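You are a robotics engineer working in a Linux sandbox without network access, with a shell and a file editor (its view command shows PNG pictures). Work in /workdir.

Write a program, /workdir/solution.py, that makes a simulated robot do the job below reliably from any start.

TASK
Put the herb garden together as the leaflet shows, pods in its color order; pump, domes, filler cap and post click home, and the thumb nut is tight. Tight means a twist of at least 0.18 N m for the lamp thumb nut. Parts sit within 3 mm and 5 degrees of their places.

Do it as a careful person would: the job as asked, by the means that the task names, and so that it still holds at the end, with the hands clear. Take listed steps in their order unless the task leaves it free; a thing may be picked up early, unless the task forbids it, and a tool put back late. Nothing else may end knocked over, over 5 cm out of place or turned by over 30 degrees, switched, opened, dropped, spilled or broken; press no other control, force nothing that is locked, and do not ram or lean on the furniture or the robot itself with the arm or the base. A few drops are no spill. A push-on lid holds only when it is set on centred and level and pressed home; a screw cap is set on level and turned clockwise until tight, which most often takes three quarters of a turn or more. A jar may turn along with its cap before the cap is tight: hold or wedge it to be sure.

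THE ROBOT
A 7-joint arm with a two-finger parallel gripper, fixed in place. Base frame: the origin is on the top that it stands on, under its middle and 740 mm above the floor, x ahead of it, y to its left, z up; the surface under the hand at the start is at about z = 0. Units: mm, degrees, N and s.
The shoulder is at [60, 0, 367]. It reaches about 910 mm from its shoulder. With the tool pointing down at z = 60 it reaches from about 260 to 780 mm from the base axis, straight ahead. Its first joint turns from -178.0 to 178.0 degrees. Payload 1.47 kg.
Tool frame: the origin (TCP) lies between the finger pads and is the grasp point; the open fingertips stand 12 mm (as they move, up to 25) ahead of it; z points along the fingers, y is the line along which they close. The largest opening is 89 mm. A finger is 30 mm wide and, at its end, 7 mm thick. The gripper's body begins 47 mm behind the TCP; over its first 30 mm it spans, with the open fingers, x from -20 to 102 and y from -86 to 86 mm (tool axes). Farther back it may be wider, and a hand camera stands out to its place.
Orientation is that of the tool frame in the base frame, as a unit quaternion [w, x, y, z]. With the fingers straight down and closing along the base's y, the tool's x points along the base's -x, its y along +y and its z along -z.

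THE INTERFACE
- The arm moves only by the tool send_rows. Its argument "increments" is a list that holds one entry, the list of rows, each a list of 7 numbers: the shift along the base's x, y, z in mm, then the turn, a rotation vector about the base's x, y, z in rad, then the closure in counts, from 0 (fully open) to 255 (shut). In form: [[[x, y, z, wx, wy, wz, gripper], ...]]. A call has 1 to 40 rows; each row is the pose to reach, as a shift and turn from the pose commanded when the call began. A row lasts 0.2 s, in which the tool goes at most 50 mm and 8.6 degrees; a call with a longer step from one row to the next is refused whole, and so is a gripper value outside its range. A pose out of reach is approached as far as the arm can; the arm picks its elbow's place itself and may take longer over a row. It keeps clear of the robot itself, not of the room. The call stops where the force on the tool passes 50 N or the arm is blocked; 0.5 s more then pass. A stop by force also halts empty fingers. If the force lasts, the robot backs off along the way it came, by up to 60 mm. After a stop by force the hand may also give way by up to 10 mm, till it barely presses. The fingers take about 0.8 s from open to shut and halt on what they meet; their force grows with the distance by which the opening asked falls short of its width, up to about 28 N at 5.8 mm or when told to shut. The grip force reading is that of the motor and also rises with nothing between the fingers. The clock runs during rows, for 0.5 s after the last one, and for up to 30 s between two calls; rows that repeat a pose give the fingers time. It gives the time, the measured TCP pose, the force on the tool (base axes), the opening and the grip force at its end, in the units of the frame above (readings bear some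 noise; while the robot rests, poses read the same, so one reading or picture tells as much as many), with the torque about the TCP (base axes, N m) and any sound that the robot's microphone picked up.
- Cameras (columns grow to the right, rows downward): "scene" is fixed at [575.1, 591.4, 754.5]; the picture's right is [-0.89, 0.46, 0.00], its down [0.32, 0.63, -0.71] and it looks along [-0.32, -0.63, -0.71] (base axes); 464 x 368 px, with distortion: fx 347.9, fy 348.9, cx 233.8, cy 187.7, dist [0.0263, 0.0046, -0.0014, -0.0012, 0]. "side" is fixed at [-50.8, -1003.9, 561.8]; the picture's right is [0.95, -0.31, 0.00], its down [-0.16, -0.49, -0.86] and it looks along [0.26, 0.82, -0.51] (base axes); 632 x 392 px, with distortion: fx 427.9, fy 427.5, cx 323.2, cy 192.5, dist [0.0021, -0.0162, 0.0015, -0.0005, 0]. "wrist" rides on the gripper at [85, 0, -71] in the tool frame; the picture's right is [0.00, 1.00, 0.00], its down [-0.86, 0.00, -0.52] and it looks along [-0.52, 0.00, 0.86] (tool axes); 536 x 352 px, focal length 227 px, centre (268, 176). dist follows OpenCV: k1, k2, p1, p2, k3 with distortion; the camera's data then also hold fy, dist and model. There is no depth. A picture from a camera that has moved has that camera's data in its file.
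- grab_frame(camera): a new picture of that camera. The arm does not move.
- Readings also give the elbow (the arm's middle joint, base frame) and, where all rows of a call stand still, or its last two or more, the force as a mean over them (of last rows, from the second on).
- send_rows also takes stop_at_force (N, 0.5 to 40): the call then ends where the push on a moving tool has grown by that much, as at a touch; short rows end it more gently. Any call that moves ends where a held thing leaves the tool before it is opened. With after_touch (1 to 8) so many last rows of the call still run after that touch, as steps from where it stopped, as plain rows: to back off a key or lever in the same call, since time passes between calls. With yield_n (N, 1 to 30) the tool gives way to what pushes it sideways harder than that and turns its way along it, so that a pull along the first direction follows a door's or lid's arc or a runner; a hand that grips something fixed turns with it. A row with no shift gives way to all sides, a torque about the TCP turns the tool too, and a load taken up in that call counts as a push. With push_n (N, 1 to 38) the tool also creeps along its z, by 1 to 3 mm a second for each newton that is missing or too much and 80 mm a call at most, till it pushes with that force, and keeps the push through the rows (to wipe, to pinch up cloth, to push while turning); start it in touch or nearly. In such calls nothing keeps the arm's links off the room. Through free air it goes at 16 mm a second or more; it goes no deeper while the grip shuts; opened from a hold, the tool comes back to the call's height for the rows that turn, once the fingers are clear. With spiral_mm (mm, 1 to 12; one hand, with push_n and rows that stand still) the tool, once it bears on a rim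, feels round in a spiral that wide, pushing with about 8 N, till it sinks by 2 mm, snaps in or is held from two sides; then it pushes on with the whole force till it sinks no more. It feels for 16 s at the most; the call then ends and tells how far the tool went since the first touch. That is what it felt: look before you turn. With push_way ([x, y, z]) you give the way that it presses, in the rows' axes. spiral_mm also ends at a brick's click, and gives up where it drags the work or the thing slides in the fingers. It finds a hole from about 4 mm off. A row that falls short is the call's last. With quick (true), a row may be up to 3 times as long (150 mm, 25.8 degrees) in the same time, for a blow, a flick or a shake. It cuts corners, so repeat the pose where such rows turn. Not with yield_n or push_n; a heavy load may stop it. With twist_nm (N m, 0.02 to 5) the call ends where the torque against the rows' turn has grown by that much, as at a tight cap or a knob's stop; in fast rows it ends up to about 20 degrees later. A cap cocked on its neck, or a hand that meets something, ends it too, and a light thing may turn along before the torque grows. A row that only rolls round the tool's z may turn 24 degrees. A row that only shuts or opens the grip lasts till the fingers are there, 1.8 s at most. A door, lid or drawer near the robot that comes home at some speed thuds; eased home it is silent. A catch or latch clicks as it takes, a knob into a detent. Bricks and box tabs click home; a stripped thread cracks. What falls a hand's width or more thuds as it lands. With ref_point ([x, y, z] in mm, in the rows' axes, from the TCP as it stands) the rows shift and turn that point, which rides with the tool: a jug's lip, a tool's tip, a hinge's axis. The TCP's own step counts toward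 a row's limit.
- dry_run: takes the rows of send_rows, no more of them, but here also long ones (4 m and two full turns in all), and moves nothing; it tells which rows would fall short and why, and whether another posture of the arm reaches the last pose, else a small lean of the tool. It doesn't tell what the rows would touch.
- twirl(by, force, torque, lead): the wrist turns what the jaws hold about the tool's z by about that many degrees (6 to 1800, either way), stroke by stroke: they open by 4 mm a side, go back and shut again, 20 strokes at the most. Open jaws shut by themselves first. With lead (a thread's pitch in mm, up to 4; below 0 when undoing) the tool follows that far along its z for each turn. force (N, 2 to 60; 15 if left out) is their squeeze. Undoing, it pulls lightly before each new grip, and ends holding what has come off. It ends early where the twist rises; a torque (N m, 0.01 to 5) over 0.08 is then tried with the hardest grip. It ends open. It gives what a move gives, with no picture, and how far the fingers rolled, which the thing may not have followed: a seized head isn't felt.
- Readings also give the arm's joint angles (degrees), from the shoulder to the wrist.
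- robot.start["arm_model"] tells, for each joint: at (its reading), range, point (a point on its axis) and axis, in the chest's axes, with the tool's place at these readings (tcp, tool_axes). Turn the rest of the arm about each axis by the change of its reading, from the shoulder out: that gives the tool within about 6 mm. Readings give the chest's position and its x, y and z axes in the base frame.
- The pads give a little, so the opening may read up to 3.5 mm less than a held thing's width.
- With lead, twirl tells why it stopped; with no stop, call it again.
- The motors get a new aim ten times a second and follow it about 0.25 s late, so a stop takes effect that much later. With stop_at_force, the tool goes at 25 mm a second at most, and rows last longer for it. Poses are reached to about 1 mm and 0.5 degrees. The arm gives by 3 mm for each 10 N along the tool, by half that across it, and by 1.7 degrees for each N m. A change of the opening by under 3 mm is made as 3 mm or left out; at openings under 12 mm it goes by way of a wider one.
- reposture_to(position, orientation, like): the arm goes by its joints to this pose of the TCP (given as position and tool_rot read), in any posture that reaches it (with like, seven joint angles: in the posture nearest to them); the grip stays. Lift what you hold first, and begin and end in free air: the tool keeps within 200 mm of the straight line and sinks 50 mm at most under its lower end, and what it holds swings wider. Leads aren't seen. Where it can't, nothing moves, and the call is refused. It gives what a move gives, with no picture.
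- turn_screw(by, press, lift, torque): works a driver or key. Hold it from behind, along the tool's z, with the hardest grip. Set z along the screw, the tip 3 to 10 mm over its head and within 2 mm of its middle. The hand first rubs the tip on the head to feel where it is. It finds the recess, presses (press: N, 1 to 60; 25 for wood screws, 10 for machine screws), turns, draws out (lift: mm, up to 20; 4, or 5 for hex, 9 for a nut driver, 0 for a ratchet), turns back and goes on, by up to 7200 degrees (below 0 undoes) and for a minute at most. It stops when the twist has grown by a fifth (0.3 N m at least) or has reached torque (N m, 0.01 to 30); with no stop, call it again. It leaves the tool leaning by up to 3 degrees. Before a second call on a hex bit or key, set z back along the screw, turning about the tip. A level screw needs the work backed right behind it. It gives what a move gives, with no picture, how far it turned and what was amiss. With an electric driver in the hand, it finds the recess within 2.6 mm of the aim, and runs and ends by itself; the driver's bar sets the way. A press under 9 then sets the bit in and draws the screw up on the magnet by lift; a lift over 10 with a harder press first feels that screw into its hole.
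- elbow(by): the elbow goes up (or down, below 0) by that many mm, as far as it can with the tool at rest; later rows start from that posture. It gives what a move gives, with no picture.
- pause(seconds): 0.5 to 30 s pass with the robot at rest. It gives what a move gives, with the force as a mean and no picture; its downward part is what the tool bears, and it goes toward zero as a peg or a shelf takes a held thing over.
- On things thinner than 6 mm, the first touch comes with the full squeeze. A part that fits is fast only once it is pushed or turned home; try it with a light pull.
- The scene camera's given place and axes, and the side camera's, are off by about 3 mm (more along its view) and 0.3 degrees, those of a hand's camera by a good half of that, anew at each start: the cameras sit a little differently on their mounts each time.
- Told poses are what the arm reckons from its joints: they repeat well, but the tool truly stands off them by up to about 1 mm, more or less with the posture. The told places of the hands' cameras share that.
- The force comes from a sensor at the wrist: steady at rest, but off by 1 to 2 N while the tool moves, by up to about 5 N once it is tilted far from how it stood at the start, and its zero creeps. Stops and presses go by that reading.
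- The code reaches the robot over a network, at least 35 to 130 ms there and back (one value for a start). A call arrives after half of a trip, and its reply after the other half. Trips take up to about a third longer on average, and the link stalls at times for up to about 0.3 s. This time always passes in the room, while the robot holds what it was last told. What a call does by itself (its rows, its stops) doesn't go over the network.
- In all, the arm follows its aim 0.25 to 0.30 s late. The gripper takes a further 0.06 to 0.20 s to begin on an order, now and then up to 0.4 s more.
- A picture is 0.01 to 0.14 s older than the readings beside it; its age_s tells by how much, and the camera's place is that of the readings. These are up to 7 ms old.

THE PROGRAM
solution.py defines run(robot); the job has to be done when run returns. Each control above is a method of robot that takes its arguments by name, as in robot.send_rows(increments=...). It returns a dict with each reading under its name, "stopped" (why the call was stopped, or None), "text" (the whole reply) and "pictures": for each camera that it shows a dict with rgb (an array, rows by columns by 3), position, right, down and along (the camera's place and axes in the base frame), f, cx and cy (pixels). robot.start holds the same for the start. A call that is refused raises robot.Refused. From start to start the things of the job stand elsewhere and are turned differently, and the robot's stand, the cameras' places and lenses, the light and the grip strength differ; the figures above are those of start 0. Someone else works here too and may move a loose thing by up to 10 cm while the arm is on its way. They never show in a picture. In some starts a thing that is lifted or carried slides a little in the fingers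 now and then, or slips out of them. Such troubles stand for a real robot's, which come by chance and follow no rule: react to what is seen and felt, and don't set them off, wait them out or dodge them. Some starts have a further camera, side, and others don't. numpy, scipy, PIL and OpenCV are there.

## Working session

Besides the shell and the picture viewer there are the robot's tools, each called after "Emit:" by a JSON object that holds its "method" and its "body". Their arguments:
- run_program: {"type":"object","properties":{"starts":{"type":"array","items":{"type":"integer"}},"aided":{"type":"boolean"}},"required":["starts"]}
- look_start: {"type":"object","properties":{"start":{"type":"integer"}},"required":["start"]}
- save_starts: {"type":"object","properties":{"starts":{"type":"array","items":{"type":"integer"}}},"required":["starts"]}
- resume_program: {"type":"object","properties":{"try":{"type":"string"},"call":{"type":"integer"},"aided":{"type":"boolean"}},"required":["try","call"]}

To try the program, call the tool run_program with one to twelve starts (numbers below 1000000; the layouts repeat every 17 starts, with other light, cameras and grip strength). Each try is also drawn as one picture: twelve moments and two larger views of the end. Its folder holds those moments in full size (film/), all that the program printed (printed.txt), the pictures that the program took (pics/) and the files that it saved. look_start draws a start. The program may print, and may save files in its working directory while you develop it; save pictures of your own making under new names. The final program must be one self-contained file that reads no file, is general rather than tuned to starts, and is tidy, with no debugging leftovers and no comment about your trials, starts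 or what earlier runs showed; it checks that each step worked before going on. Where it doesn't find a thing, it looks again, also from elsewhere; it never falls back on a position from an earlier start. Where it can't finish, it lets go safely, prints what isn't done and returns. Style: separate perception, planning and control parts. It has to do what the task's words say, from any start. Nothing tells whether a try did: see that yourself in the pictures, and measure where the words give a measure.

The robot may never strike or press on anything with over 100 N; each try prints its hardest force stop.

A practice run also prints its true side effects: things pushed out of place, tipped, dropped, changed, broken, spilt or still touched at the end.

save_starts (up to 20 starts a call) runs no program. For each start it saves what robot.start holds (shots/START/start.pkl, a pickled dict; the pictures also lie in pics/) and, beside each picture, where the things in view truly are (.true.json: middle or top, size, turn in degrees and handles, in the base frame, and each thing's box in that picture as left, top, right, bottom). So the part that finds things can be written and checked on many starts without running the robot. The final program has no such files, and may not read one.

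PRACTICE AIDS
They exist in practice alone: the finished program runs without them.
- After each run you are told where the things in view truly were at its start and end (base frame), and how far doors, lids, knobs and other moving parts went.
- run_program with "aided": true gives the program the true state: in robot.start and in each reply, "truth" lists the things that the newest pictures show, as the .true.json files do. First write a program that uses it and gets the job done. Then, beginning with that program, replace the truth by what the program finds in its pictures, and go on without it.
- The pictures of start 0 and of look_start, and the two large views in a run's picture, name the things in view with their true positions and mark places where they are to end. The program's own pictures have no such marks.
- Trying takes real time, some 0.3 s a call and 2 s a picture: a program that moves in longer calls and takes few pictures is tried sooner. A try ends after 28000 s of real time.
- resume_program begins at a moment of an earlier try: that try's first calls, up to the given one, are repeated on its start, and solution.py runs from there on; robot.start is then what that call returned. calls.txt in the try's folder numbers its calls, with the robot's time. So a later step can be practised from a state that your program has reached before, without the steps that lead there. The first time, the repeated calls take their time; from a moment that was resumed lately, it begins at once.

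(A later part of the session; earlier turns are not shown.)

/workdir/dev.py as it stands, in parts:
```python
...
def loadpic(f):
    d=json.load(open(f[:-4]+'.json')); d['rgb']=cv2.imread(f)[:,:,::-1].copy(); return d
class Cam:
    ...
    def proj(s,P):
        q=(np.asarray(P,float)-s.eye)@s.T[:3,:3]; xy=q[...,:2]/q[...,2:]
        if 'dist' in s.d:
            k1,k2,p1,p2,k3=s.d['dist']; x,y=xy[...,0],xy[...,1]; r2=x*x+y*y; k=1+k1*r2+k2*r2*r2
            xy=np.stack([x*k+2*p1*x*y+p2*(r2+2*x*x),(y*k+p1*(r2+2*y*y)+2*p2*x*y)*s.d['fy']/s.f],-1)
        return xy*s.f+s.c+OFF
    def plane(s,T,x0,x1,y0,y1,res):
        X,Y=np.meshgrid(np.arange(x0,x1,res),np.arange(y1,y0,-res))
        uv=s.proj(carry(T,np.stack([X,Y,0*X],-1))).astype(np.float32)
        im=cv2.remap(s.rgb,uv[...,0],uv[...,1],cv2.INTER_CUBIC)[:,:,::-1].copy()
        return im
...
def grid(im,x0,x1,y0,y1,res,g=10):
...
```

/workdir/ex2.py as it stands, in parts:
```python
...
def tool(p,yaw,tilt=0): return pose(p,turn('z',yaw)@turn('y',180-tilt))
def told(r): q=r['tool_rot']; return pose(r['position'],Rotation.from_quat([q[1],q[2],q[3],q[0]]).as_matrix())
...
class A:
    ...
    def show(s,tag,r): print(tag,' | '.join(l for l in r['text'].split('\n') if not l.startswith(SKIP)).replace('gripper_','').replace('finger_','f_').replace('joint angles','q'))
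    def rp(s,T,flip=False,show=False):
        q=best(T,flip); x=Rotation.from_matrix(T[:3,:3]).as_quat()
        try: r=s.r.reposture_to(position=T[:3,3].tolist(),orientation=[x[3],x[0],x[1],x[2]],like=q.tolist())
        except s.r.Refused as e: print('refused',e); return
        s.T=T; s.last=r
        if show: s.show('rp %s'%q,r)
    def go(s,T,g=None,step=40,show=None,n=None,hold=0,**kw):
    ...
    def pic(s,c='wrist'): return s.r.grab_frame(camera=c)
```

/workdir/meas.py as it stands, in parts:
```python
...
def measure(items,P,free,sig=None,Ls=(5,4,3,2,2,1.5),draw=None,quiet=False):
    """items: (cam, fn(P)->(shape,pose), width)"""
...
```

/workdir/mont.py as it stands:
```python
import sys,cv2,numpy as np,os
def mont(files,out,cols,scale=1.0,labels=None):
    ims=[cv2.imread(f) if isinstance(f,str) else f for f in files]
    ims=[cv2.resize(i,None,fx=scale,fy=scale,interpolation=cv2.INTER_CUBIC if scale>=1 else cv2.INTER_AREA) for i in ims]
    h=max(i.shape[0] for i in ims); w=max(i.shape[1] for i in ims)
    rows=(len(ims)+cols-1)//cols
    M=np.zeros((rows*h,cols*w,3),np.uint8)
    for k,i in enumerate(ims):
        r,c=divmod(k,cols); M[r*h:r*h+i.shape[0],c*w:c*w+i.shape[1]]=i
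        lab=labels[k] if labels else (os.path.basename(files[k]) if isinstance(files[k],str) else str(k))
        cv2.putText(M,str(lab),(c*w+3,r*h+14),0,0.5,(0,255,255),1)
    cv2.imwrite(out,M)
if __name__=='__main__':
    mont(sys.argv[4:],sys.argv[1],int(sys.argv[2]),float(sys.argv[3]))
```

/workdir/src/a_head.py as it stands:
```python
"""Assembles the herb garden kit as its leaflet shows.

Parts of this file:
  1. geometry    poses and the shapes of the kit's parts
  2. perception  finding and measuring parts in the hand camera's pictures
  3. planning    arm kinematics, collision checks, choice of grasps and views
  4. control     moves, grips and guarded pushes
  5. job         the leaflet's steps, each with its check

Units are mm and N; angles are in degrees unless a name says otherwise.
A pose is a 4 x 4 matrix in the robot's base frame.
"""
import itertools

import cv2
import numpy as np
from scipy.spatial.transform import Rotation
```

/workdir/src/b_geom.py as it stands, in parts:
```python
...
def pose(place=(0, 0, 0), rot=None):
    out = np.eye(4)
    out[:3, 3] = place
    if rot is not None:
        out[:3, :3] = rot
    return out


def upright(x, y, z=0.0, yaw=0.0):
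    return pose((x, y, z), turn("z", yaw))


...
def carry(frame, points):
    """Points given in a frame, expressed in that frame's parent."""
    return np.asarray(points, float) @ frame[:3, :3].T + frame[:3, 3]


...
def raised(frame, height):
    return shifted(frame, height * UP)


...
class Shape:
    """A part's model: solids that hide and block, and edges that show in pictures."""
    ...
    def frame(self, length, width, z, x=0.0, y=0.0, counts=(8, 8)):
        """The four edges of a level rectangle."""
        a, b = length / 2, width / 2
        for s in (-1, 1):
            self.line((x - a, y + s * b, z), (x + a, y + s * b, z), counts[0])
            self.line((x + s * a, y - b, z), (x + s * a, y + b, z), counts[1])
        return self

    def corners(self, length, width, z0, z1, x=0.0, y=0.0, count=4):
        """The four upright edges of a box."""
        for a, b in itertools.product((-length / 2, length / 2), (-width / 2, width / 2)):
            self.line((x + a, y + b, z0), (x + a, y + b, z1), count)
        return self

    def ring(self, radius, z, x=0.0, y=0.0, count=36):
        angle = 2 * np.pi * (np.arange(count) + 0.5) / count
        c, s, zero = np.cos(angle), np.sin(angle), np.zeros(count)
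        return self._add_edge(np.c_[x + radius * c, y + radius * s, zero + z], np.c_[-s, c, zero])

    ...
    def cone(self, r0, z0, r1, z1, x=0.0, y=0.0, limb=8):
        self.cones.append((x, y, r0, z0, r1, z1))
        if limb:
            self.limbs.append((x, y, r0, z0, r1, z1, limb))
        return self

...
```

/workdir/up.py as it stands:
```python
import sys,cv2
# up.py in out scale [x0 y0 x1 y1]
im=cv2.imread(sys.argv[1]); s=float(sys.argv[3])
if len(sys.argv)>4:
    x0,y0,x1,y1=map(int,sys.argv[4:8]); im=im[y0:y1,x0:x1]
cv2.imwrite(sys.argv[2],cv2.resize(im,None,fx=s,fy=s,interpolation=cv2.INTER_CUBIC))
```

View /workdir/start0/pics/000_scene.png

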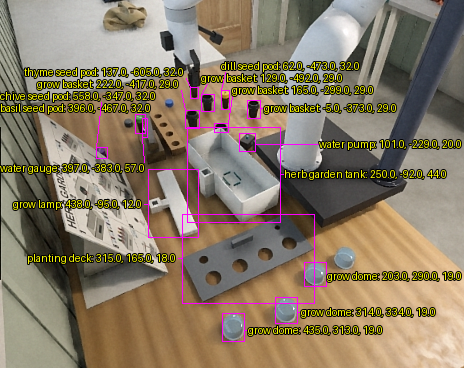

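```bash
cd /workdir && ls shots/0 shots/0/pics; python3 -c "
import json,glob
for f in glob.glob('shots/0/pics/*scene*.true.json'):
    d=json.load(open(f))
    for t in (d if isinstance(d,list) else d.get('things',d)): print(t)
"; cat m2.py
```

```text
shots/0:
pics
start.pkl

shots/0/pics:
000_scene.json
000_scene.png
000_scene.true.json
000_side.json
000_side.png
000_side.true.json
000_wrist.json
000_wrist.png
000_wrist.true.json
{'name': 'herb garden tank', 'centre': [250.0, -92.0, 44.0], 'size': [310.0, 162.0, 88.0], 'yaw': -84.0, 'tilt': 0, 'foot_top_z': [0.0, 88.0], 'box': [187, 127, 280, 222]}
{'name': 'planting deck', 'centre': [315.0, 165.0, 18.0], 'size': [310.0, 130.0, 35.0], 'yaw': 0.0, 'tilt': 0, 'foot_top_z': [0.0, 35.0], 'box': [182, 214, 314, 303]}
{'name': 'grow basket', 'centre': [-5.0, -373.0, 29.0], 'size': [49.0, 49.0, 57.0], 'yaw': -31.0, 'tilt': 0, 'foot_top_z': [0.0, 57.0], 'box': [247, 100, 260, 118]}
{'name': 'basil seed pod', 'centre': [396.0, -467.0, 32.0], 'size': [30.0, 30.0, 64.0], 'yaw': 131.0, 'tilt': 0, 'foot_top_z': [0.0, 64.0], 'box': [135, 114, 145, 133]}
{'name': 'grow basket', 'centre': [165.0, -299.0, 29.0], 'size': [49.0, 49.0, 57.0], 'yaw': -177.0, 'tilt': 0, 'foot_top_z': [0.0, 57.0], 'box': [214, 123, 228, 132]}
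{'name': 'chive seed pod', 'centre': [558.0, -347.0, 32.0], 'size': [30.0, 30.0, 64.0], 'yaw': -111.0, 'tilt': 0, 'foot_top_z': [0.0, 64.0], 'box': [96, 147, 107, 158]}
{'name': 'grow basket', 'centre': [129.0, -492.0, 29.0], 'size': [49.0, 49.0, 57.0], 'yaw': -76.0, 'tilt': 0, 'foot_top_z': [0.0, 57.0], 'box': [201, 94, 214, 111]}
{'name': 'dill seed pod', 'centre': [62.0, -473.0, 32.0], 'size': [30.0, 30.0, 64.0], 'yaw': 69.0, 'tilt': 0, 'foot_top_z': [0.0, 64.0], 'box': [221, 90, 229, 109]}
{'name': 'grow basket', 'centre': [222.0, -417.0, 29.0], 'size': [49.0, 49.0, 57.0], 'yaw': 53.0, 'tilt': 0, 'foot_top_z': [0.0, 57.0], 'box': [185, 110, 199, 128]}
{'name': 'thyme seed pod', 'centre': [137.0, -605.0, 32.0], 'size': [30.0, 30.0, 64.0], 'yaw': 112.0, 'tilt': 0, 'foot_top_z': [0.0, 64.0], 'box': [190, 87, 198, 98]}
{'name': 'water gauge', 'centre': [397.0, -383.0, 57.0], 'size': [22.0, 22.0, 98.0], 'yaw': -94.0, 'tilt': 0, 'foot_top_z': [8.0, 106.0], 'box': [142, 118, 147, 137]}
{'name': 'grow lamp', 'centre': [438.0, -95.0, 12.0], 'size': [260.0, 99.0, 24.0], 'yaw': -95.0, 'tilt': 0, 'foot_top_z': [0.0, 24.0], 'box': [148, 169, 198, 237]}
{'name': 'water pump', 'centre': [101.0, -229.0, 20.0], 'size': [52.0, 36.0, 40.0], 'yaw': -152.0, 'tilt': 0, 'foot_top_z': [0.0, 40.0], 'box': [239, 133, 255, 151]}
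{'name': 'grow dome', 'centre': [203.0, 290.0, 19.0], 'size': [47.0, 47.0, 38.0], 'yaw': -69.0, 'tilt': 0, 'foot_top_z': [0.0, 38.0], 'box': [304, 262, 326, 286]}
{'name': 'grow dome', 'centre': [314.0, 334.0, 19.0], 'size': [47.0, 47.0, 38.0], 'yaw': -168.0, 'tilt': 0, 'foot_top_z': [0.0, 38.0], 'box': [275, 297, 297, 323]}
{'name': 'grow dome', 'centre': [435.0, 313.0, 19.0], 'size': [47.0, 47.0, 38.0], 'yaw': 102.0, 'tilt': 0, 'foot_top_z': [0.0, 38.0], 'box': [222, 313, 244, 341]}
exec(open('/workdir/meas.py').read())
C=dict(c0=0.55,c1=1.28,c2=-1.69,c3=-0.01,c4=-0.17,c5=0.10)
ims=[]
def run(fn,P,views,fixed=(),Ls=(6,5,4,3,2,2,1.5),n=3):
    P={**P,**C}; it=[(W(3,k),fn,88.8) for k in views]; print(fn.__name__,end=' ')
    P=measure(it,P,['x','y'],quiet=True,Ls=(8,6,4,3))
    o=[]; P=measure(it,P,[k for k in P if k not in C and k not in fixed],draw=(o,310),Ls=Ls,sig={k:2 for k in P}); ims.extend(o[:n]); return P
def pod(P):
    s=Shape().cone(P['r0'],0,P['r1'],P['z1']).cone(P['r'],P['z1'],P['r'],P['H'],limb=4).ring(P['r0'],0).ring(P['r'],P['z1']).ring(P['r'],P['H'])
    return s,upright(P['x'],P['y'])
run(pod,dict(x=137,y=-605,r0=10,r1=13,z1=50,r=15,H=64),(60,58,55))
run(pod,dict(x=396,y=-467,r0=10,r1=13,z1=50,r=15,H=64),(51,47,55,53),n=1)
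def basket(P):
    s=Shape().cone(P['r0'],0,P['r1'],P['z1']).cone(P['R'],P['z1'],P['R'],P['z2'],limb=0).cone(P['r2'],P['z2'],P['r3'],P['H'],limb=3)
    s.ring(P['r0'],0).ring(P['R'],P['z1']).ring(P['R'],P['z2']).ring(P['r3'],P['H']).ring(P['ri'],P['H'])
    return s,upright(P['x'],P['y'])
run(basket,dict(x=222,y=-417,r0=13,r1=17,z1=40,z2=43,R=24.5,r2=20.5,r3=19.5,ri=17,H=57),(62,65,43,39,41,3))
def dome(P):
    s=Shape().cone(P['R'],0,P['R'],P['z0'],limb=0).cone(P['r1'],P['z0'],P['r2'],P['z2']).cone(P['r2'],P['z2'],P['r3'],P['H'],limb=2).ring(P['R'],0).ring(P['r2'],P['z2']).ring(P['r3'],P['H'])
    return s,upright(P['x'],P['y'])
run(dome,dict(x=435,y=313,R=23.5,z0=3,r1=23,r2=22,z2=30,r3=16,H=38),(31,29,27,25,22),fixed=['z0'])
def cap(P):
    s=Shape().cone(P['r0'],0,P['r0'],P['z1'],limb=3).cone(P['R'],P['z1'],P['R'],P['z2'],limb=4).ring(P['R'],P['z1']).ring(P['R'],P['z2']).ring(P['r3'],P['H'])
    return s,upright(P['x'],P['y'])
def tri(obs):
    A=0;b=0
    for n,uv in obs:
        c=W(3,n,np.array(list(C.values()))); d=unit(c.T[:3,:3]@np.r_[(np.array(uv)-c.c)/c.f,1]); M=np.eye(3)-np.outer(d,d); A=A+M;b=b+M@c.eye
    return np.linalg.solve(A,b)
p=tri([(55,(189/1.2,191/1.2)),(58,((937-643)/1.2,219/1.2)),(60,((1763-1286)/1.2,201/1.2))]); print(p)
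run(cap,dict(x=p[0],y=p[1],r0=11,z1=9,R=16,z2=21,r3=14,H=23),(58,60,55,53,51,62),fixed=['r0'])
p=tri([(53,((1607-1286)/1.2,(1083-844)/1.2)),(51,((949-643)/1.2,(1081-844)/1.2)),(58,((1163-643)/1.2,251/1.2))]); print(p)
def nut(P):
    s=Shape().cone(P['R'],0,P['R'],P['z2'],limb=4).ring(P['R'],0).ring(P['R'],P['z2']).ring(P['r3'],P['H'])
    return s,upright(P['x'],P['y'])
run(nut,dict(x=p[0],y=p[1],R=15,z2=16,r3=13,H=18),(58,51,53,39))
def gauge(P):
    s=Shape().cone(P['r0'],P['zb'],P['r0'],P['z1']).cone(P['R'],P['z1'],P['R'],P['z2'],limb=0).cone(P['r'],P['z2'],P['r'],P['H']).ring(P['R'],P['z1']).ring(P['R'],P['z2']).ring(P['r'],P['H']).ring(P['r0'],P['zb'])
    return s,upright(P['x'],P['y'])
run(gauge,dict(x=397,y=-383,r0=6.5,zb=36,z1=64,z2=67,R=11,r=8,H=106),(47,51,41,43,39))
def pump(P):
    s=Shape().box(P['L'],P['W'],0,P['H']).frame(P['L'],P['W'],P['H']).frame(P['L'],P['W'],0).corners(P['L'],P['W'],0,P['H']).cone(P['r'],P['H'],P['r'],P['T'],x=P['nx'],limb=2).ring(P['r'],P['T'],x=P['nx'],count=12)
    return s,upright(P['x'],P['y'],0,P['a'])
run(pump,dict(x=101,y=-229,a=-152,L=52,W=36,H=30,r=4.5,T=40,nx=0),(68,6,3,11))
def post(P):
    s=Shape().box(P['w'],P['w'],50,P['z1']).corners(P['w'],P['w'],60,P['z1'],count=14).frame(P['w'],P['w'],P['z1'],counts=(4,4))
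    s.box(P['t'],P['t'],P['z1'],P['z2']).corners(P['t'],P['t'],P['z1'],P['z2']).frame(P['t'],P['t'],P['z2'],counts=(4,4)).cone(P['r'],P['z2'],P['r'],P['H'],limb=3).ring(P['r'],P['H'],count=10)
    return s,upright(P['x'],P['y'],0,P['a'])
p=tri([(39,(331/1.2,(626-422)/1.2)),(41,((974-643)/1.2,(697-422)/1.2)),(43,((1625-1286)/1.2,(765-422)/1.2))]); print(p)
run(post,dict(x=p[0],y=p[1],a=-94,w=19,t=13,z1=205,z2=229,H=241,r=4),(41,43,39,47,3))
mont(ims,'v/a.png',6)
```

```bash
cd /workdir && python3 -c "
import json,glob,numpy as np
for d in sorted(glob.glob('runs/00[78]_*'),key=lambda s:int(s.split('start')[1])):
    n=int(d.split('start')[1]); T=json.load(open(d+'/truth.json'))
    s=''
    for nm in ('tank','deck','lamp','pump','gauge'):
        for t in T:
            if nm in t['name']: s+=' %s(%d,%d,%d)'%(nm,t['centre'][0],t['centre'][1],t['yaw'])
    print(n%17,s,len(T))
"; cat t1.py; cat runs/005_start0/printed.txt | cut -c1-260 | head -20
```

```text
0  tank(250,-92,-84) deck(315,165,0) lamp(438,-95,-95) pump(101,-229,-152) gauge(397,-383,-94) 16
1  tank(413,-7,-44) deck(256,214,50) lamp(535,97,-45) pump(641,-388,134) gauge(721,-157,-50) 16
2  tank(281,-306,-82) deck(311,-39,-7) lamp(446,-310,-90) pump(254,-782,100) gauge(424,-583,-97) 16
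3  tank(332,56,-37) deck(188,275,45) lamp(464,167,-45) pump(552,-450,-135) gauge(644,-64,-42) 16
4  tank(281,-114,-88) deck(294,159,3) lamp(443,-98,-90) pump(495,-582,138) gauge(406,-418,-94) 18
5  tank(390,-10,-53) deck(247,198,45) lamp(536,89,-45) pump(284,-172,100) gauge(727,-146,-59) 16
6  tank(263,-174,-92) deck(316,77,2) lamp(433,-182,-88) pump(174,-407,171) gauge(410,-476,-99) 16
7  tank(287,-93,-88) deck(240,169,-3) lamp(446,-121,-92) pump(50,-409,-119) gauge(423,-380,-79) 16
8  tank(265,-230,-96) deck(280,41,0) lamp(446,-260,-90) pump(121,-464,-175) gauge(406,-560,-99) 16
9  tank(48,-289,4) deck(302,-2,-5) lamp(442,-269,-92) pump(18,-620,-67) gauge(428,-517,-96) 16
10  tank(182,-276,8) deck(302,8,2) lamp(427,-259,-94) pump(101,-492,81) gauge(412,-519,-79) 16
11  tank(327,64,-46) deck(176,256,46) lamp(463,159,-43) pump(512,-209,-40) gauge(670,-65,-43) 16
12  tank(264,-197,-81) deck(315,65,0) lamp(440,-182,-87) pump(208,-424,125) gauge(398,-533,-90) 17
13  tank(135,-247,-170) deck(327,87,-1) lamp(399,-239,-92) pump(177,-413,65) gauge(413,-509,-83) 16
14  tank(270,-245,-91) deck(297,16,-3) lamp(427,-308,-92) pump(124,-383,-108) gauge(398,-568,-88) 16
15  tank(275,-200,-89) deck(291,66,-3) lamp(444,-196,-88) pump(183,-526,82) gauge(408,-518,-82) 16
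16  tank(280,-97,-93) deck(237,165,-2) lamp(438,-96,-91) pump(224,-368,-143) gauge(397,-397,-95) 16
exec(open('/workdir/dev.py').read()+open('/workdir/src/d_kin.py').read())
np.set_printoptions(precision=1,suppress=True,linewidth=150)
for q in ([-56.94, -22.28, 6.05, 145.83, 2.74, 56.39, 127.09],[60.2, 42.3, -108.4, 142.3, 61.7, 49.1, 132.0],[-45.1, 83.3, -47.6, 22.8, 40.6, 99.4, 158.1]):
    T=forward(q)[3]; print(T[:3,3],postures(T,np.array([q[6]])))
def tool(p,yaw,tilt=0): return pose(p,turn('z',yaw)@turn('y',180-tilt))
print(postures(tool([199,-97,130],96),np.arange(-168,169,12.)))
print(postures(tool([188,10,140],180),np.arange(-168,169,12.)))
view [435, 313, 19] [451. 285.  67.] [12.7, 38.0, 9.9, 116.5, 51.1, 46.2, 37.8]
view [137, -605, 30] [ 161. -611.   74.] [-62.9, 81.3, -15.7, 34.7, -18.6, 92.1, -50.3]
go [ 330. -620.  200.] time: 18.9
position: [172.7, -611.2, 221.9]
tool_rot: [-0.052, 0.919, -0.129, -0.369]
force: [1.2, 0.3, 0.5]
torque: [-0.05, 0.08, 0.07]
gripper_width: 88.8
finger_force: 0.0
joint angles: [-62.4, 74.2, -17.9, 24.2, -18.5, 108.3, -57.4]
elbow: [183.0, -269.1, 399.0]
out of reach, approached as far as the arm can: row 1 (row 1: the arm is stretched; short by 22.0 mm and 2.0 degrees)
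joints allow a turn about the tool's z of: [240.0, -120.0]
chest position: [-0.0, 0.0, 366.9]
chest axes: [[1.0, 0.0, 0.0], [0.0, 1.0, 0.0], [0.0, 0.0, 1.0]]
go [ 261.89347074 -588.71199799   54.58421499] time: 19.8
position: [178.2, -608.5, 212.4]
tool_rot: [-0.054, 0.92, -0.137, -0.364]
force: [0.9, 0.4, 0.8]
torque: [-0.07, 0.02, 0.07]
```

```bash
cd /workdir && cat > o1.py <<'E'
exec(open('/workdir/dev.py').read())
import sys
d=sys.argv[1]; z=float(sys.argv[2])
cams=[Cam(loadpic(f)) for f in sorted(glob.glob(d+'/pics/*wrist.png'))[1:]]
x0,x1,y0,y1,res=-150,760,-850,450,1.0
X,Y=np.meshgrid(np.arange(x0,x1,res),np.arange(y1,y0,-res)); P=np.stack([X,Y,0*X+z],-1)
best=np.full(X.shape,1e9); out=np.zeros(X.shape+(3,),np.uint8)
for c in cams:
    uv=c.proj(P); ok=(uv[...,0]>2)&(uv[...,0]<533)&(uv[...,1]>2)&(uv[...,1]<215)&(((P-c.eye)@c.T[:3,2])>0)
    ok|=(uv[...,1]>2)&(uv[...,1]<335)&(((uv[...,0]>2)&(uv[...,0]<110))|((uv[...,0]>426)&(uv[...,0]<533))|(abs(uv[...,0]-268)<60))
    dd=np.where(ok,np.linalg.norm(P-c.eye,axis=-1),1e9); im=c.plane(pose([0,0,z]),x0,x1,y0,y1,res); m=dd<best; out[m]=im[m]; best=np.minimum(best,dd)
cv2.imwrite('v/a.png',grid(out,x0,x1,y0,y1,res,50))
E
python3 o1.py runs/007_start19 20; python3 -c "
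import json
for t in json.load(open('/workdir/runs/007_start19/truth.json')): print(t['name'],t['centre'],t['yaw'])"
```

```text
herb garden tank [281.0, -306.0, 44.0] -82.0
planting deck [311.0, -39.0, 18.0] -7.0
grow basket [202.0, -528.0, 29.0] -91.0
basil seed pod [180.0, -681.0, 32.0] 87.0
grow basket [-2.0, -498.0, 29.0] -29.0
chive seed pod [103.0, -359.0, 32.0] 18.0
grow basket [113.0, -608.0, 29.0] 131.0
dill seed pod [444.0, -657.0, 32.0] 105.0
grow basket [215.0, -608.0, 29.0] 4.0
thyme seed pod [500.0, -628.0, 32.0] -170.0
water gauge [424.0, -583.0, 57.0] -97.0
grow lamp [446.0, -310.0, 12.0] -90.0
water pump [254.0, -782.0, 20.0] 100.0
grow dome [346.0, 228.0, 19.0] 1.0
grow dome [222.0, 102.0, 19.0] -114.0
grow dome [349.0, 119.0, 19.0] -117.0
```

View /workdir/v/a.png

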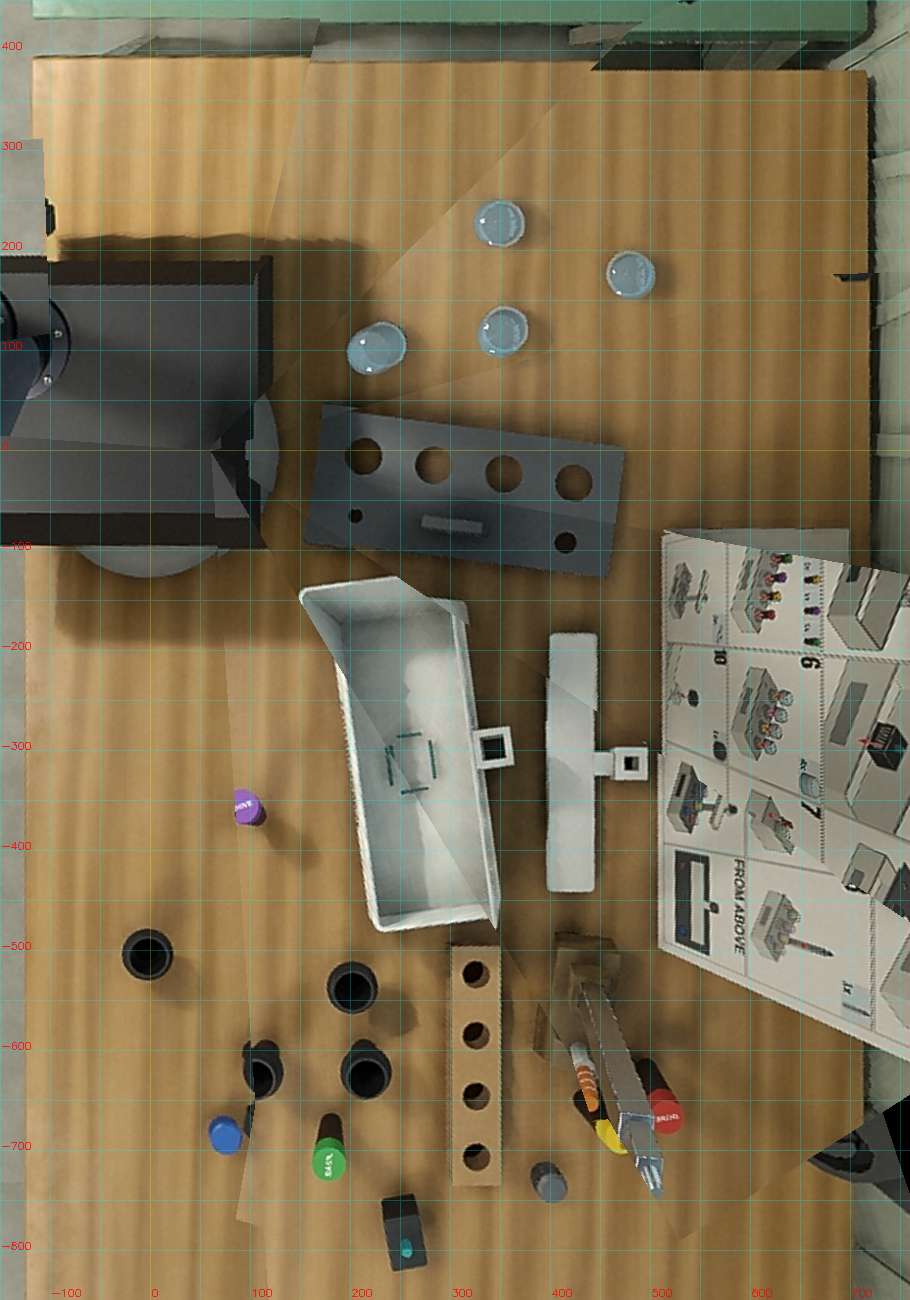

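```bash
cd /workdir && python3 o1.py runs/008_start32 20; python3 -c "
import json
for t in json.load(open('/workdir/runs/008_start32/truth.json')): print(t['name'],t['centre'],t['yaw'])"; python3 up.py v/a.png v/a.png 0.8
```

```text
herb garden tank [275.0, -200.0, 44.0] -89.0
planting deck [291.0, 66.0, 18.0] -3.0
grow basket [-16.0, -477.0, 29.0] -136.0
basil seed pod [369.0, -744.0, 32.0] 90.0
grow basket [535.0, -590.0, 29.0] -140.0
chive seed pod [278.0, -723.0, 32.0] 170.0
grow basket [-30.0, -285.0, 29.0] -12.0
dill seed pod [449.0, -602.0, 32.0] -163.0
grow basket [109.0, -550.0, 29.0] -139.0
thyme seed pod [237.0, -458.0, 32.0] -127.0
water gauge [408.0, -518.0, 57.0] -82.0
grow lamp [444.0, -196.0, 12.0] -88.0
water pump [183.0, -526.0, 20.0] 82.0
grow dome [337.0, 289.0, 19.0] -38.0
grow dome [357.0, 203.0, 19.0] -155.0
grow dome [425.0, 317.0, 19.0] 81.0
```

View /workdir/v/a.png

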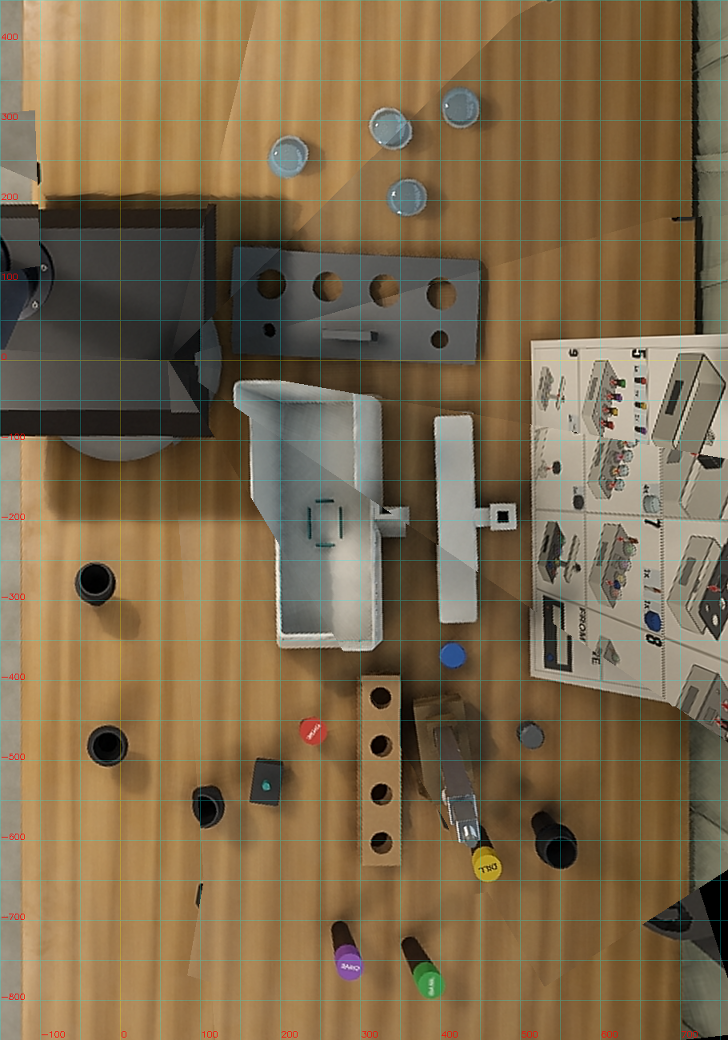

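```bash
cd /workdir && cat > m3.py <<'E'
exec(open('/workdir/meas.py').read())
import sys
cams=[Cam(loadpic(f)) for f in sorted(glob.glob('runs/008_start32/pics/*wrist.png'))[1:]]
def tank(P):
    s=Shape()
    for k in (-1,1): s.box(310,3,0,88,y=k*63.5).box(3,130,0,88,x=k*153.5)
    s.box(32,32,0,86,y=81).frame(310,130,88,counts=(24,10)).frame(304,124,88,counts=(24,10)).frame(310,130,0,counts=(16,8)).frame(32,32,86,y=81,counts=(4,4)).frame(20,20,86,y=81,counts=(4,4))
    return s,upright(P['tx'],P['ty'],0,P['ta'])
def deck(P):
    s=Shape().box(310,130,10,13).box(60,12,13,35,y=-35).frame(310,130,13,counts=(24,10)).frame(60,12,35,y=-35,counts=(8,2))
    for x in (-108,-36,36,108): s.ring(18.7,13,x,22,24)
    s.ring(6.8,13,-108,-35,12).ring(11.1,13,108,-35,16)
    return s,upright(P['dx'],P['dy'],0,P['da'])
def lamp(P):
    s=Shape().box(260,48,0,16,y=-59).box(32,32,0,24).frame(260,48,16,y=-59,counts=(24,6)).frame(260,48,0,y=-59,counts=(24,6)).frame(32,32,24,counts=(4,4)).frame(14.3,14.3,24,counts=(3,3))
    return s,upright(P['lx'],P['ly'],0,P['la'])
P=dict(tx=259,ty=-200.3,ta=-89,dx=291,dy=66,da=-3,lx=444+33.5,ly=-196+1.2,la=-88,c0=0,c1=0,c2=0,c3=0,c4=0,c5=0)
sig={'c0':1.5,'c1':1.5,'c2':2,'c3':.2,'c4':.2,'c5':.2}
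def sees(c,x,y): uv=c.proj([x,y,20]); return 0<uv[0]<536 and 0<uv[1]<330 and np.hypot(x-c.eye[0],y-c.eye[1])<420
it=[(c,f,88.8) for c in cams for f,k in ((tank,'t'),(deck,'d'),(lamp,'l')) if sees(c,P[k+'x'],P[k+'y'])]
o=[];P=measure(it,P,list(P),sig,Ls=(4,3,2,1.5,1.5),draw=(o,300))
C={k:P[k] for k in sig}
def fit(fn,Q,Ls=(5,4,3,2,1.5)):
    it=[(c,fn,88.8) for c in cams if sees(c,Q['x'],Q['y'])]; print(fn.__name__,len(it),end=' '); measure(it,{**Q,**C},list(Q),Ls=Ls,draw=(o,200))
def cap(P): return Shape().cone(11,0,11,9,limb=0).cone(16,9,16,22,limb=4).ring(16,9).ring(15,23),upright(P['x'],P['y'])
def nut(P): return Shape().cone(15,0,15,20,limb=4).ring(15,0).ring(14.5,20),upright(P['x'],P['y'])
def post(P):
    s=Shape().box(19,19,50,209.5).corners(19,19,65,209,count=14).frame(19,19,209.5,counts=(4,4)).box(13.7,13.7,209.5,233.4).frame(13.7,13.7,233.4,counts=(4,4))
    return s,upright(P['x'],P['y'],0,P['a'])
fit(cap,dict(x=416,y=-369)); fit(nut,dict(x=512,y=-466)); fit(post,dict(x=408-65*np.cos(np.radians(-82)),y=-518-65*np.sin(np.radians(-82)),a=-82),(3,2,1.5,1.5))
mont(o,'v/a.png',7)
E
python3 m3.py
```

```text
rms 0.18 n 1009 tx=258.62(0.48) ty=-201.31(0.47) ta=-89.01(0.14) dx=290.53(0.17) dy=65.90(0.55) da=-2.58(0.14) lx=479.05(0.47) ly=-195.35(0.99) la=-87.88(0.14) c0=1.33(0.17) c1=-0.05(1.02) c2=-3.06(0.24) c3=-0.11(0.02) c4=-0.21(0.03) c5=-0.10(0.13)
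cap 3 rms 0.22 n 70 x=416.27(0.09) y=-369.41(0.10)
nut 2 rms 0.18 n 19 x=511.47(0.18) y=-466.38(0.18)
post 3 rms 0.20 n 51 x=400.56(0.08) y=-454.57(0.07) a=-81.56(0.50)
```

```bash
cd /workdir && cat > ex3.py <<'E'
exec(open('/workdir/ex2.py').read())
SKIP=('chest','elbow','joints allow','tool_rot','joint angles','time')
def counts(w): return float(np.interp(w,[0,19.6,36.4,88.8],[255,200,150,0]))
def at(a,x,y,z,yaw,tilt=0): return tool([x,y,z],yaw,tilt)
def travel(a,T,z=330):
    if a.T[2,3]<z-1: a.go(raised(a.T,z-a.T[2,3]))
    a.rp(raised(T,max(z-T[2,3],0)))
    if T[2,3]<z: a.go(T)
def grip(a,g,tag=None): return a.go(a.T,g=g,n=1,show=tag)
def sync(a): a.T=told(a.last)
def look(a,target,dist,yaw,tilt,z=330):
    T=tool([0,0,0],yaw,tilt); along=T[:3,:3]@[-.30,0,.954]; T[:3,3]=np.array(target)-dist*along-T[:3,:3]@[85,0,-71]
    travel(a,T,z); a.pic()
TANK=upright(259.0,-200.6,0,-89.0)
def tk(x,y,z): return carry(TANK,[x,y,z])
def pick(a,x,y,z,yaw,w,g=255,z0=330):
    a.g=counts(w); travel(a,tool([x,y,z+70],yaw),z0); a.pic(); a.go(tool([x,y,z],yaw),step=20); grip(a,g,'grip'); a.go(raised(a.T,70),step=20,show='lifted'); a.pic()
def touch(a,dz,f=6,tag='touch'):
    r=a.go(raised(a.T,-dz),step=4,stop_at_force=f,show=tag); sync(a); return r
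def push(a,n,rows=10,tag='push',**kw):
    r=a.r.send_rows(increments=[[[0,0,0,0,0,0,a.g]]*rows],push_n=n,**kw); a.last=r; a.show(tag,r); sync(a); return r
E
cat > solution.py <<'E'
exec(open('/workdir/ex3.py').read())
def run(robot):
    a=A(robot)
    look(a,tk(0,0,0),260,91,0); look(a,tk(0,0,0),260,-150,0)
    pick(a,183,-526,41,82,60)
    p=tk(0,-6,0)
    travel(a,tool([p[0],p[1],140],91),200); a.pic(); a.go(tool([p[0],p[1],62],91),step=20); a.pic()
    touch(a,30); a.pic(); push(a,15); push(a,30); a.pic()
    grip(a,counts(48)); a.go(raised(a.T,120),step=20); a.g=0; a.go(raised(a.T,30)); a.pic()
    D=upright(290.7,66,0,-2.6); h=carry(D,[0,-35,0])
    pick(a,h[0],h[1],40,177.4,45)
    h=tk(0,-35,0)
    travel(a,tool([h[0],h[1],150],91),200); a.pic()
    touch(a,45); a.pic(); push(a,10); grip(a,counts(45)); a.go(raised(a.T,100),g=0,step=20); a.pic()
    look(a,tk(0,0,88),220,170,25,250)
E
```

```text
(no output)
```

Emit:
{"method": "run_program", "body": {"starts": [32]}}

```text
start 32: the program ran to its end; ended at 65 s after 53 calls; force stops 0; side effects: none; picture: runs/009_start32/film.png
truly, at the start (base frame, mm): herb garden tank middle [275.0, -200.0, 44.0], turned -89.0 degrees; planting deck middle [291.0, 66.0, 18.0], turned -3.0 degrees; grow basket middle [-16.0, -477.0, 29.0], turned -136.0 degrees; basil seed pod middle [369.0, -744.0, 32.0], turned 90.0 degrees; grow basket middle [535.0, -590.0, 29.0], turned -140.0 degrees; chive seed pod middle [278.0, -723.0, 32.0], turned 170.0 degrees; grow basket middle [-30.0, -285.0, 29.0], turned -12.0 degrees; dill seed pod middle [449.0, -602.0, 32.0], turned -163.0 degrees; grow basket middle [109.0, -550.0, 29.0], turned -139.0 degrees; thyme seed pod middle [237.0, -458.0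, 32.0], turned -127.0 degrees; water gauge middle [408.0, -518.0, 57.0], turned -82.0 degrees; grow lamp middle [444.0, -196.0, 12.0], turned -88.0 degrees; water pump middle [183.0, -526.0, 20.0], turned 82.0 degrees; grow dome middle [337.0, 289.0, 19.0], turned -38.0 degrees; grow dome middle [357.0, 203.0, 19.0], turned -155.0 degrees; grow dome middle [425.0, 317.0, 19.0], turned 81.0 degrees
truly, at the end (base frame, mm): herb garden tank middle [273.0, -200.0, 44.0], turned -89.0 degrees; planting deck middle [258.0, -200.0, 97.0], turned -89.0 degrees; grow basket middle [-16.0, -477.0, 29.0], turned -136.0 degrees; basil seed pod middle [369.0, -744.0, 32.0], turned 90.0 degrees; grow basket middle [535.0, -590.0, 29.0], turned -140.0 degrees; chive seed pod middle [278.0, -723.0, 32.0], turned 170.0 degrees; grow basket middle [-30.0, -285.0, 29.0], turned -12.0 degrees; dill seed pod middle [449.0, -602.0, 32.0], turned -163.0 degrees; grow basket middle [109.0, -550.0, 29.0], turned -139.0 degrees; thyme seed pod middle [237.0, -458.0, 32.0], turned -127.0 degrees; water gauge middle [408.0, -518.0, 57.0], turned -82.0 degrees; grow lamp middle [444.0, -196.0, 12.0], turned -88.0 degrees; water pump middle [252.0, -200.0, 31.0], turned 91.0 degrees; grow dome middle [337.0, 289.0, 19.0], turned -38.0 degrees; grow dome middle [357.0, 203.0, 19.0], turned -155.0 degrees; grow dome middle [425.0, 317.0, 19.0], turned 81.0 degrees
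grip [ 183. -526.   41.] position: [182.8, -526.3, 41.0] | force: [0.1, 0.0, -0.2] | mean force: [0.02, 0.11, -0.06] | torque: [-0.04, 0.02, 0.0] | width: 36.0 | f_force: 27.7
lifted [ 183. -526.  111.] position: [182.7, -525.8, 110.9] | force: [0.4, -0.2, -0.9] | torque: [0.03, 0.07, 0.0] | width: 36.0 | f_force: 27.3
touch [ 253.  -200.7   32. ] position: [252.7, -200.5, 51.6] | force: [-1.1, 0.2, -3.6] | torque: [-0.04, 0.09, 0.09] | width: 36.0 | f_force: 27.8 | heard: snap | stopped in row 5: the force on the tool changed by as much as was asked; the commanded pose now lies on the row's line, as far along as the tool got
push position: [252.8, -200.5, 51.6] | force: [-3.8, 3.9, 15.5] | mean force: [-3.67, 3.77, 14.65] | torque: [0.06, 0.17, 0.07] | width: 36.0 | f_force: 27.7
push position: [252.8, -200.5, 51.5] | force: [-6.8, 6.6, 31.4] | mean force: [-6.41, 6.31, 29.2] | torque: [0.13, 0.26, 0.08] | width: 36.0 | f_force: 27.6
go [ 252.8 -200.5  171.5] position: [253.1, -200.6, 162.0] | force: [0.2, 0.2, 0.4] | torque: [-0.04, 0.03, -0.01] | width: 48.1 | f_force: 0.2
go [ 252.8 -200.5  201.5] position: [252.7, -200.2, 192.1] | force: [0.0, 0.1, -0.5] | torque: [-0.02, 0.0, 0.0] | width: 88.7 | f_force: 0.0
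go [ 252.8 -200.5  330. ] position: [252.9, -200.6, 320.3] | force: [-0.1, 0.0, -0.3] | torque: [-0.02, -0.01, 0.0] | width: 44.7 | f_force: 0.0
grip [289.1  31.   40. ] position: [289.2, 31.5, 40.2] | force: [0.5, 0.1, -0.1] | mean force: [0.02, 0.14, 0.47] | torque: [-0.06, 0.08, 0.0] | width: 11.9 | f_force: 27.9
lifted [289.1  31.  110. ] position: [287.9, 31.1, 108.9] | force: [-0.4, 0.0, -5.4] | torque: [0.01, -0.49, -0.01] | width: 11.9 | f_force: 27.7
touch [ 224.  -201.2  105. ] position: [224.5, -201.5, 141.4] | force: [0.0, -0.1, -1.6] | torque: [0.0, 0.05, 0.0] | width: 11.9 | f_force: 28.0 | stopped in row 5: the force on the tool changed by as much as was asked; the commanded pose now lies on the row's line, as far along as the tool got
push position: [223.5, -200.9, 124.2] | force: [-3.0, -0.2, 3.6] | mean force: [-2.08, -0.56, 2.02] | torque: [0.62, 0.09, 0.07] | width: 11.9 | f_force: 28.2
```

```bash
cd /workdir && ls runs/009_start32/pics; python3 mont.py v/a.png 4 0.9 $(ls runs/009_start32/pics/*wrist.png | tail -n +2)
```

```text
000_scene.json
000_scene.png
000_side.json
000_side.png
000_wrist.json
000_wrist.png
005_wrist.json
005_wrist.png
010_wrist.json
010_wrist.png
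015_wrist.json
015_wrist.png
019_wrist.json
019_wrist.png
024_wrist.json
024_wrist.png
026_wrist.json
026_wrist.png
029_wrist.json
029_wrist.png
033_wrist.json
033_wrist.png
038_wrist.json
038_wrist.png
042_wrist.json
042_wrist.png
047_wrist.json
047_wrist.png
052_wrist.json
052_wrist.png
054_wrist.json
054_wrist.png
059_wrist.json
059_wrist.png
064_wrist.json
064_wrist.png
```

View /workdir/v/a.png

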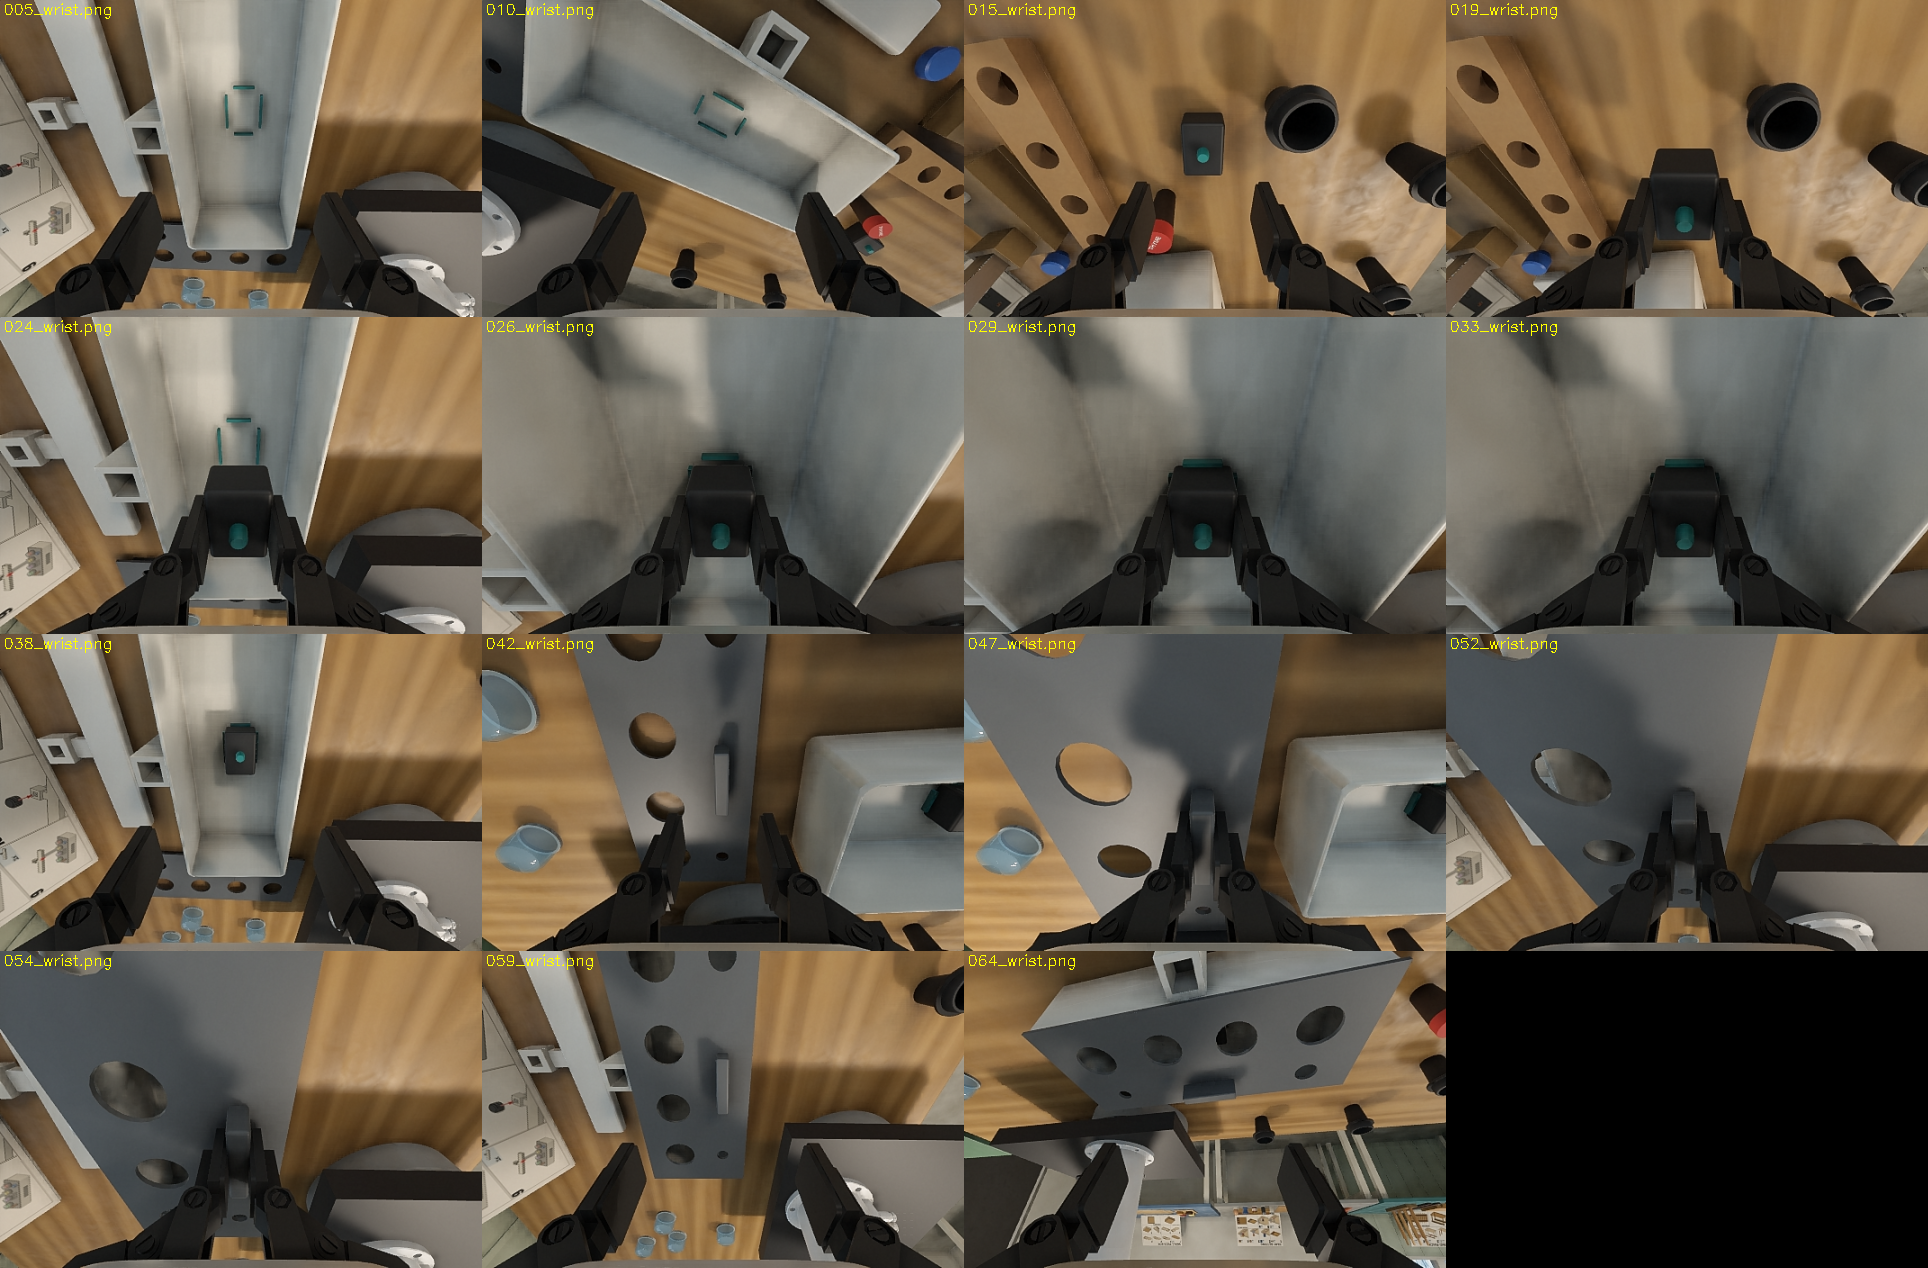

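```bash
cd /workdir && tail -3 runs/009_start32/calls.txt; cat >> ex3.py <<'E'
def resync(a,dz):
    r=a.r.send_rows(increments=[[[0,0,dz*k/4,0,0,0,a.g] for k in (1,2,3,4)]]); a.last=r; sync(a)
def letgo(a,w,dz=70):
    r=a.r.send_rows(increments=[[[0,0,0,0,0,0,counts(w)]]]); a.g=counts(w); a.show('open',r); resync(a,dz)
E
cat > solution.py <<'E'
exec(open('/workdir/ex3.py').read())
TANK=upright(257.7,-200.4,0,-89.0)
def run(robot):
    a=A(robot)
    for k,(x,y,yaw) in enumerate(((109,-550,100),(-16,-477,80),(535,-590,-140))):
        pick(a,x,y,68,yaw,62)
        h=tk((108,36,-36)[k],22+(0,2,0)[k],0)
        travel(a,tool([h[0],h[1],175],91),250); a.pic()
        touch(a,70,4); a.pic(); push(a,8); letgo(a,56); a.pic()
    pick(a,237,-458,76,100,50)
    h=tk(108,22,0)
    travel(a,tool([h[0],h[1],200],91),250); a.pic()
    touch(a,80,4); a.pic(); push(a,6); letgo(a,42); a.pic()
    pick(a,357,203,36,180,70)
    travel(a,tool([h[0],h[1],180],91),250); a.pic()
    touch(a,60,3); a.pic(); push(a,8); push(a,16); push(a,25); letgo(a,60); a.pic()
    look(a,tk(70,22,110),150,170,35,250)
E
```

```text
51 63.9 s reposture_to
52 64.7 s send_rows
53 64.7 s grab_frame
```

Emit:
{"method": "resume_program", "body": {"try": "009_start32", "call": 63}}

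```text
refused: call: 1 to 53 in that try
```

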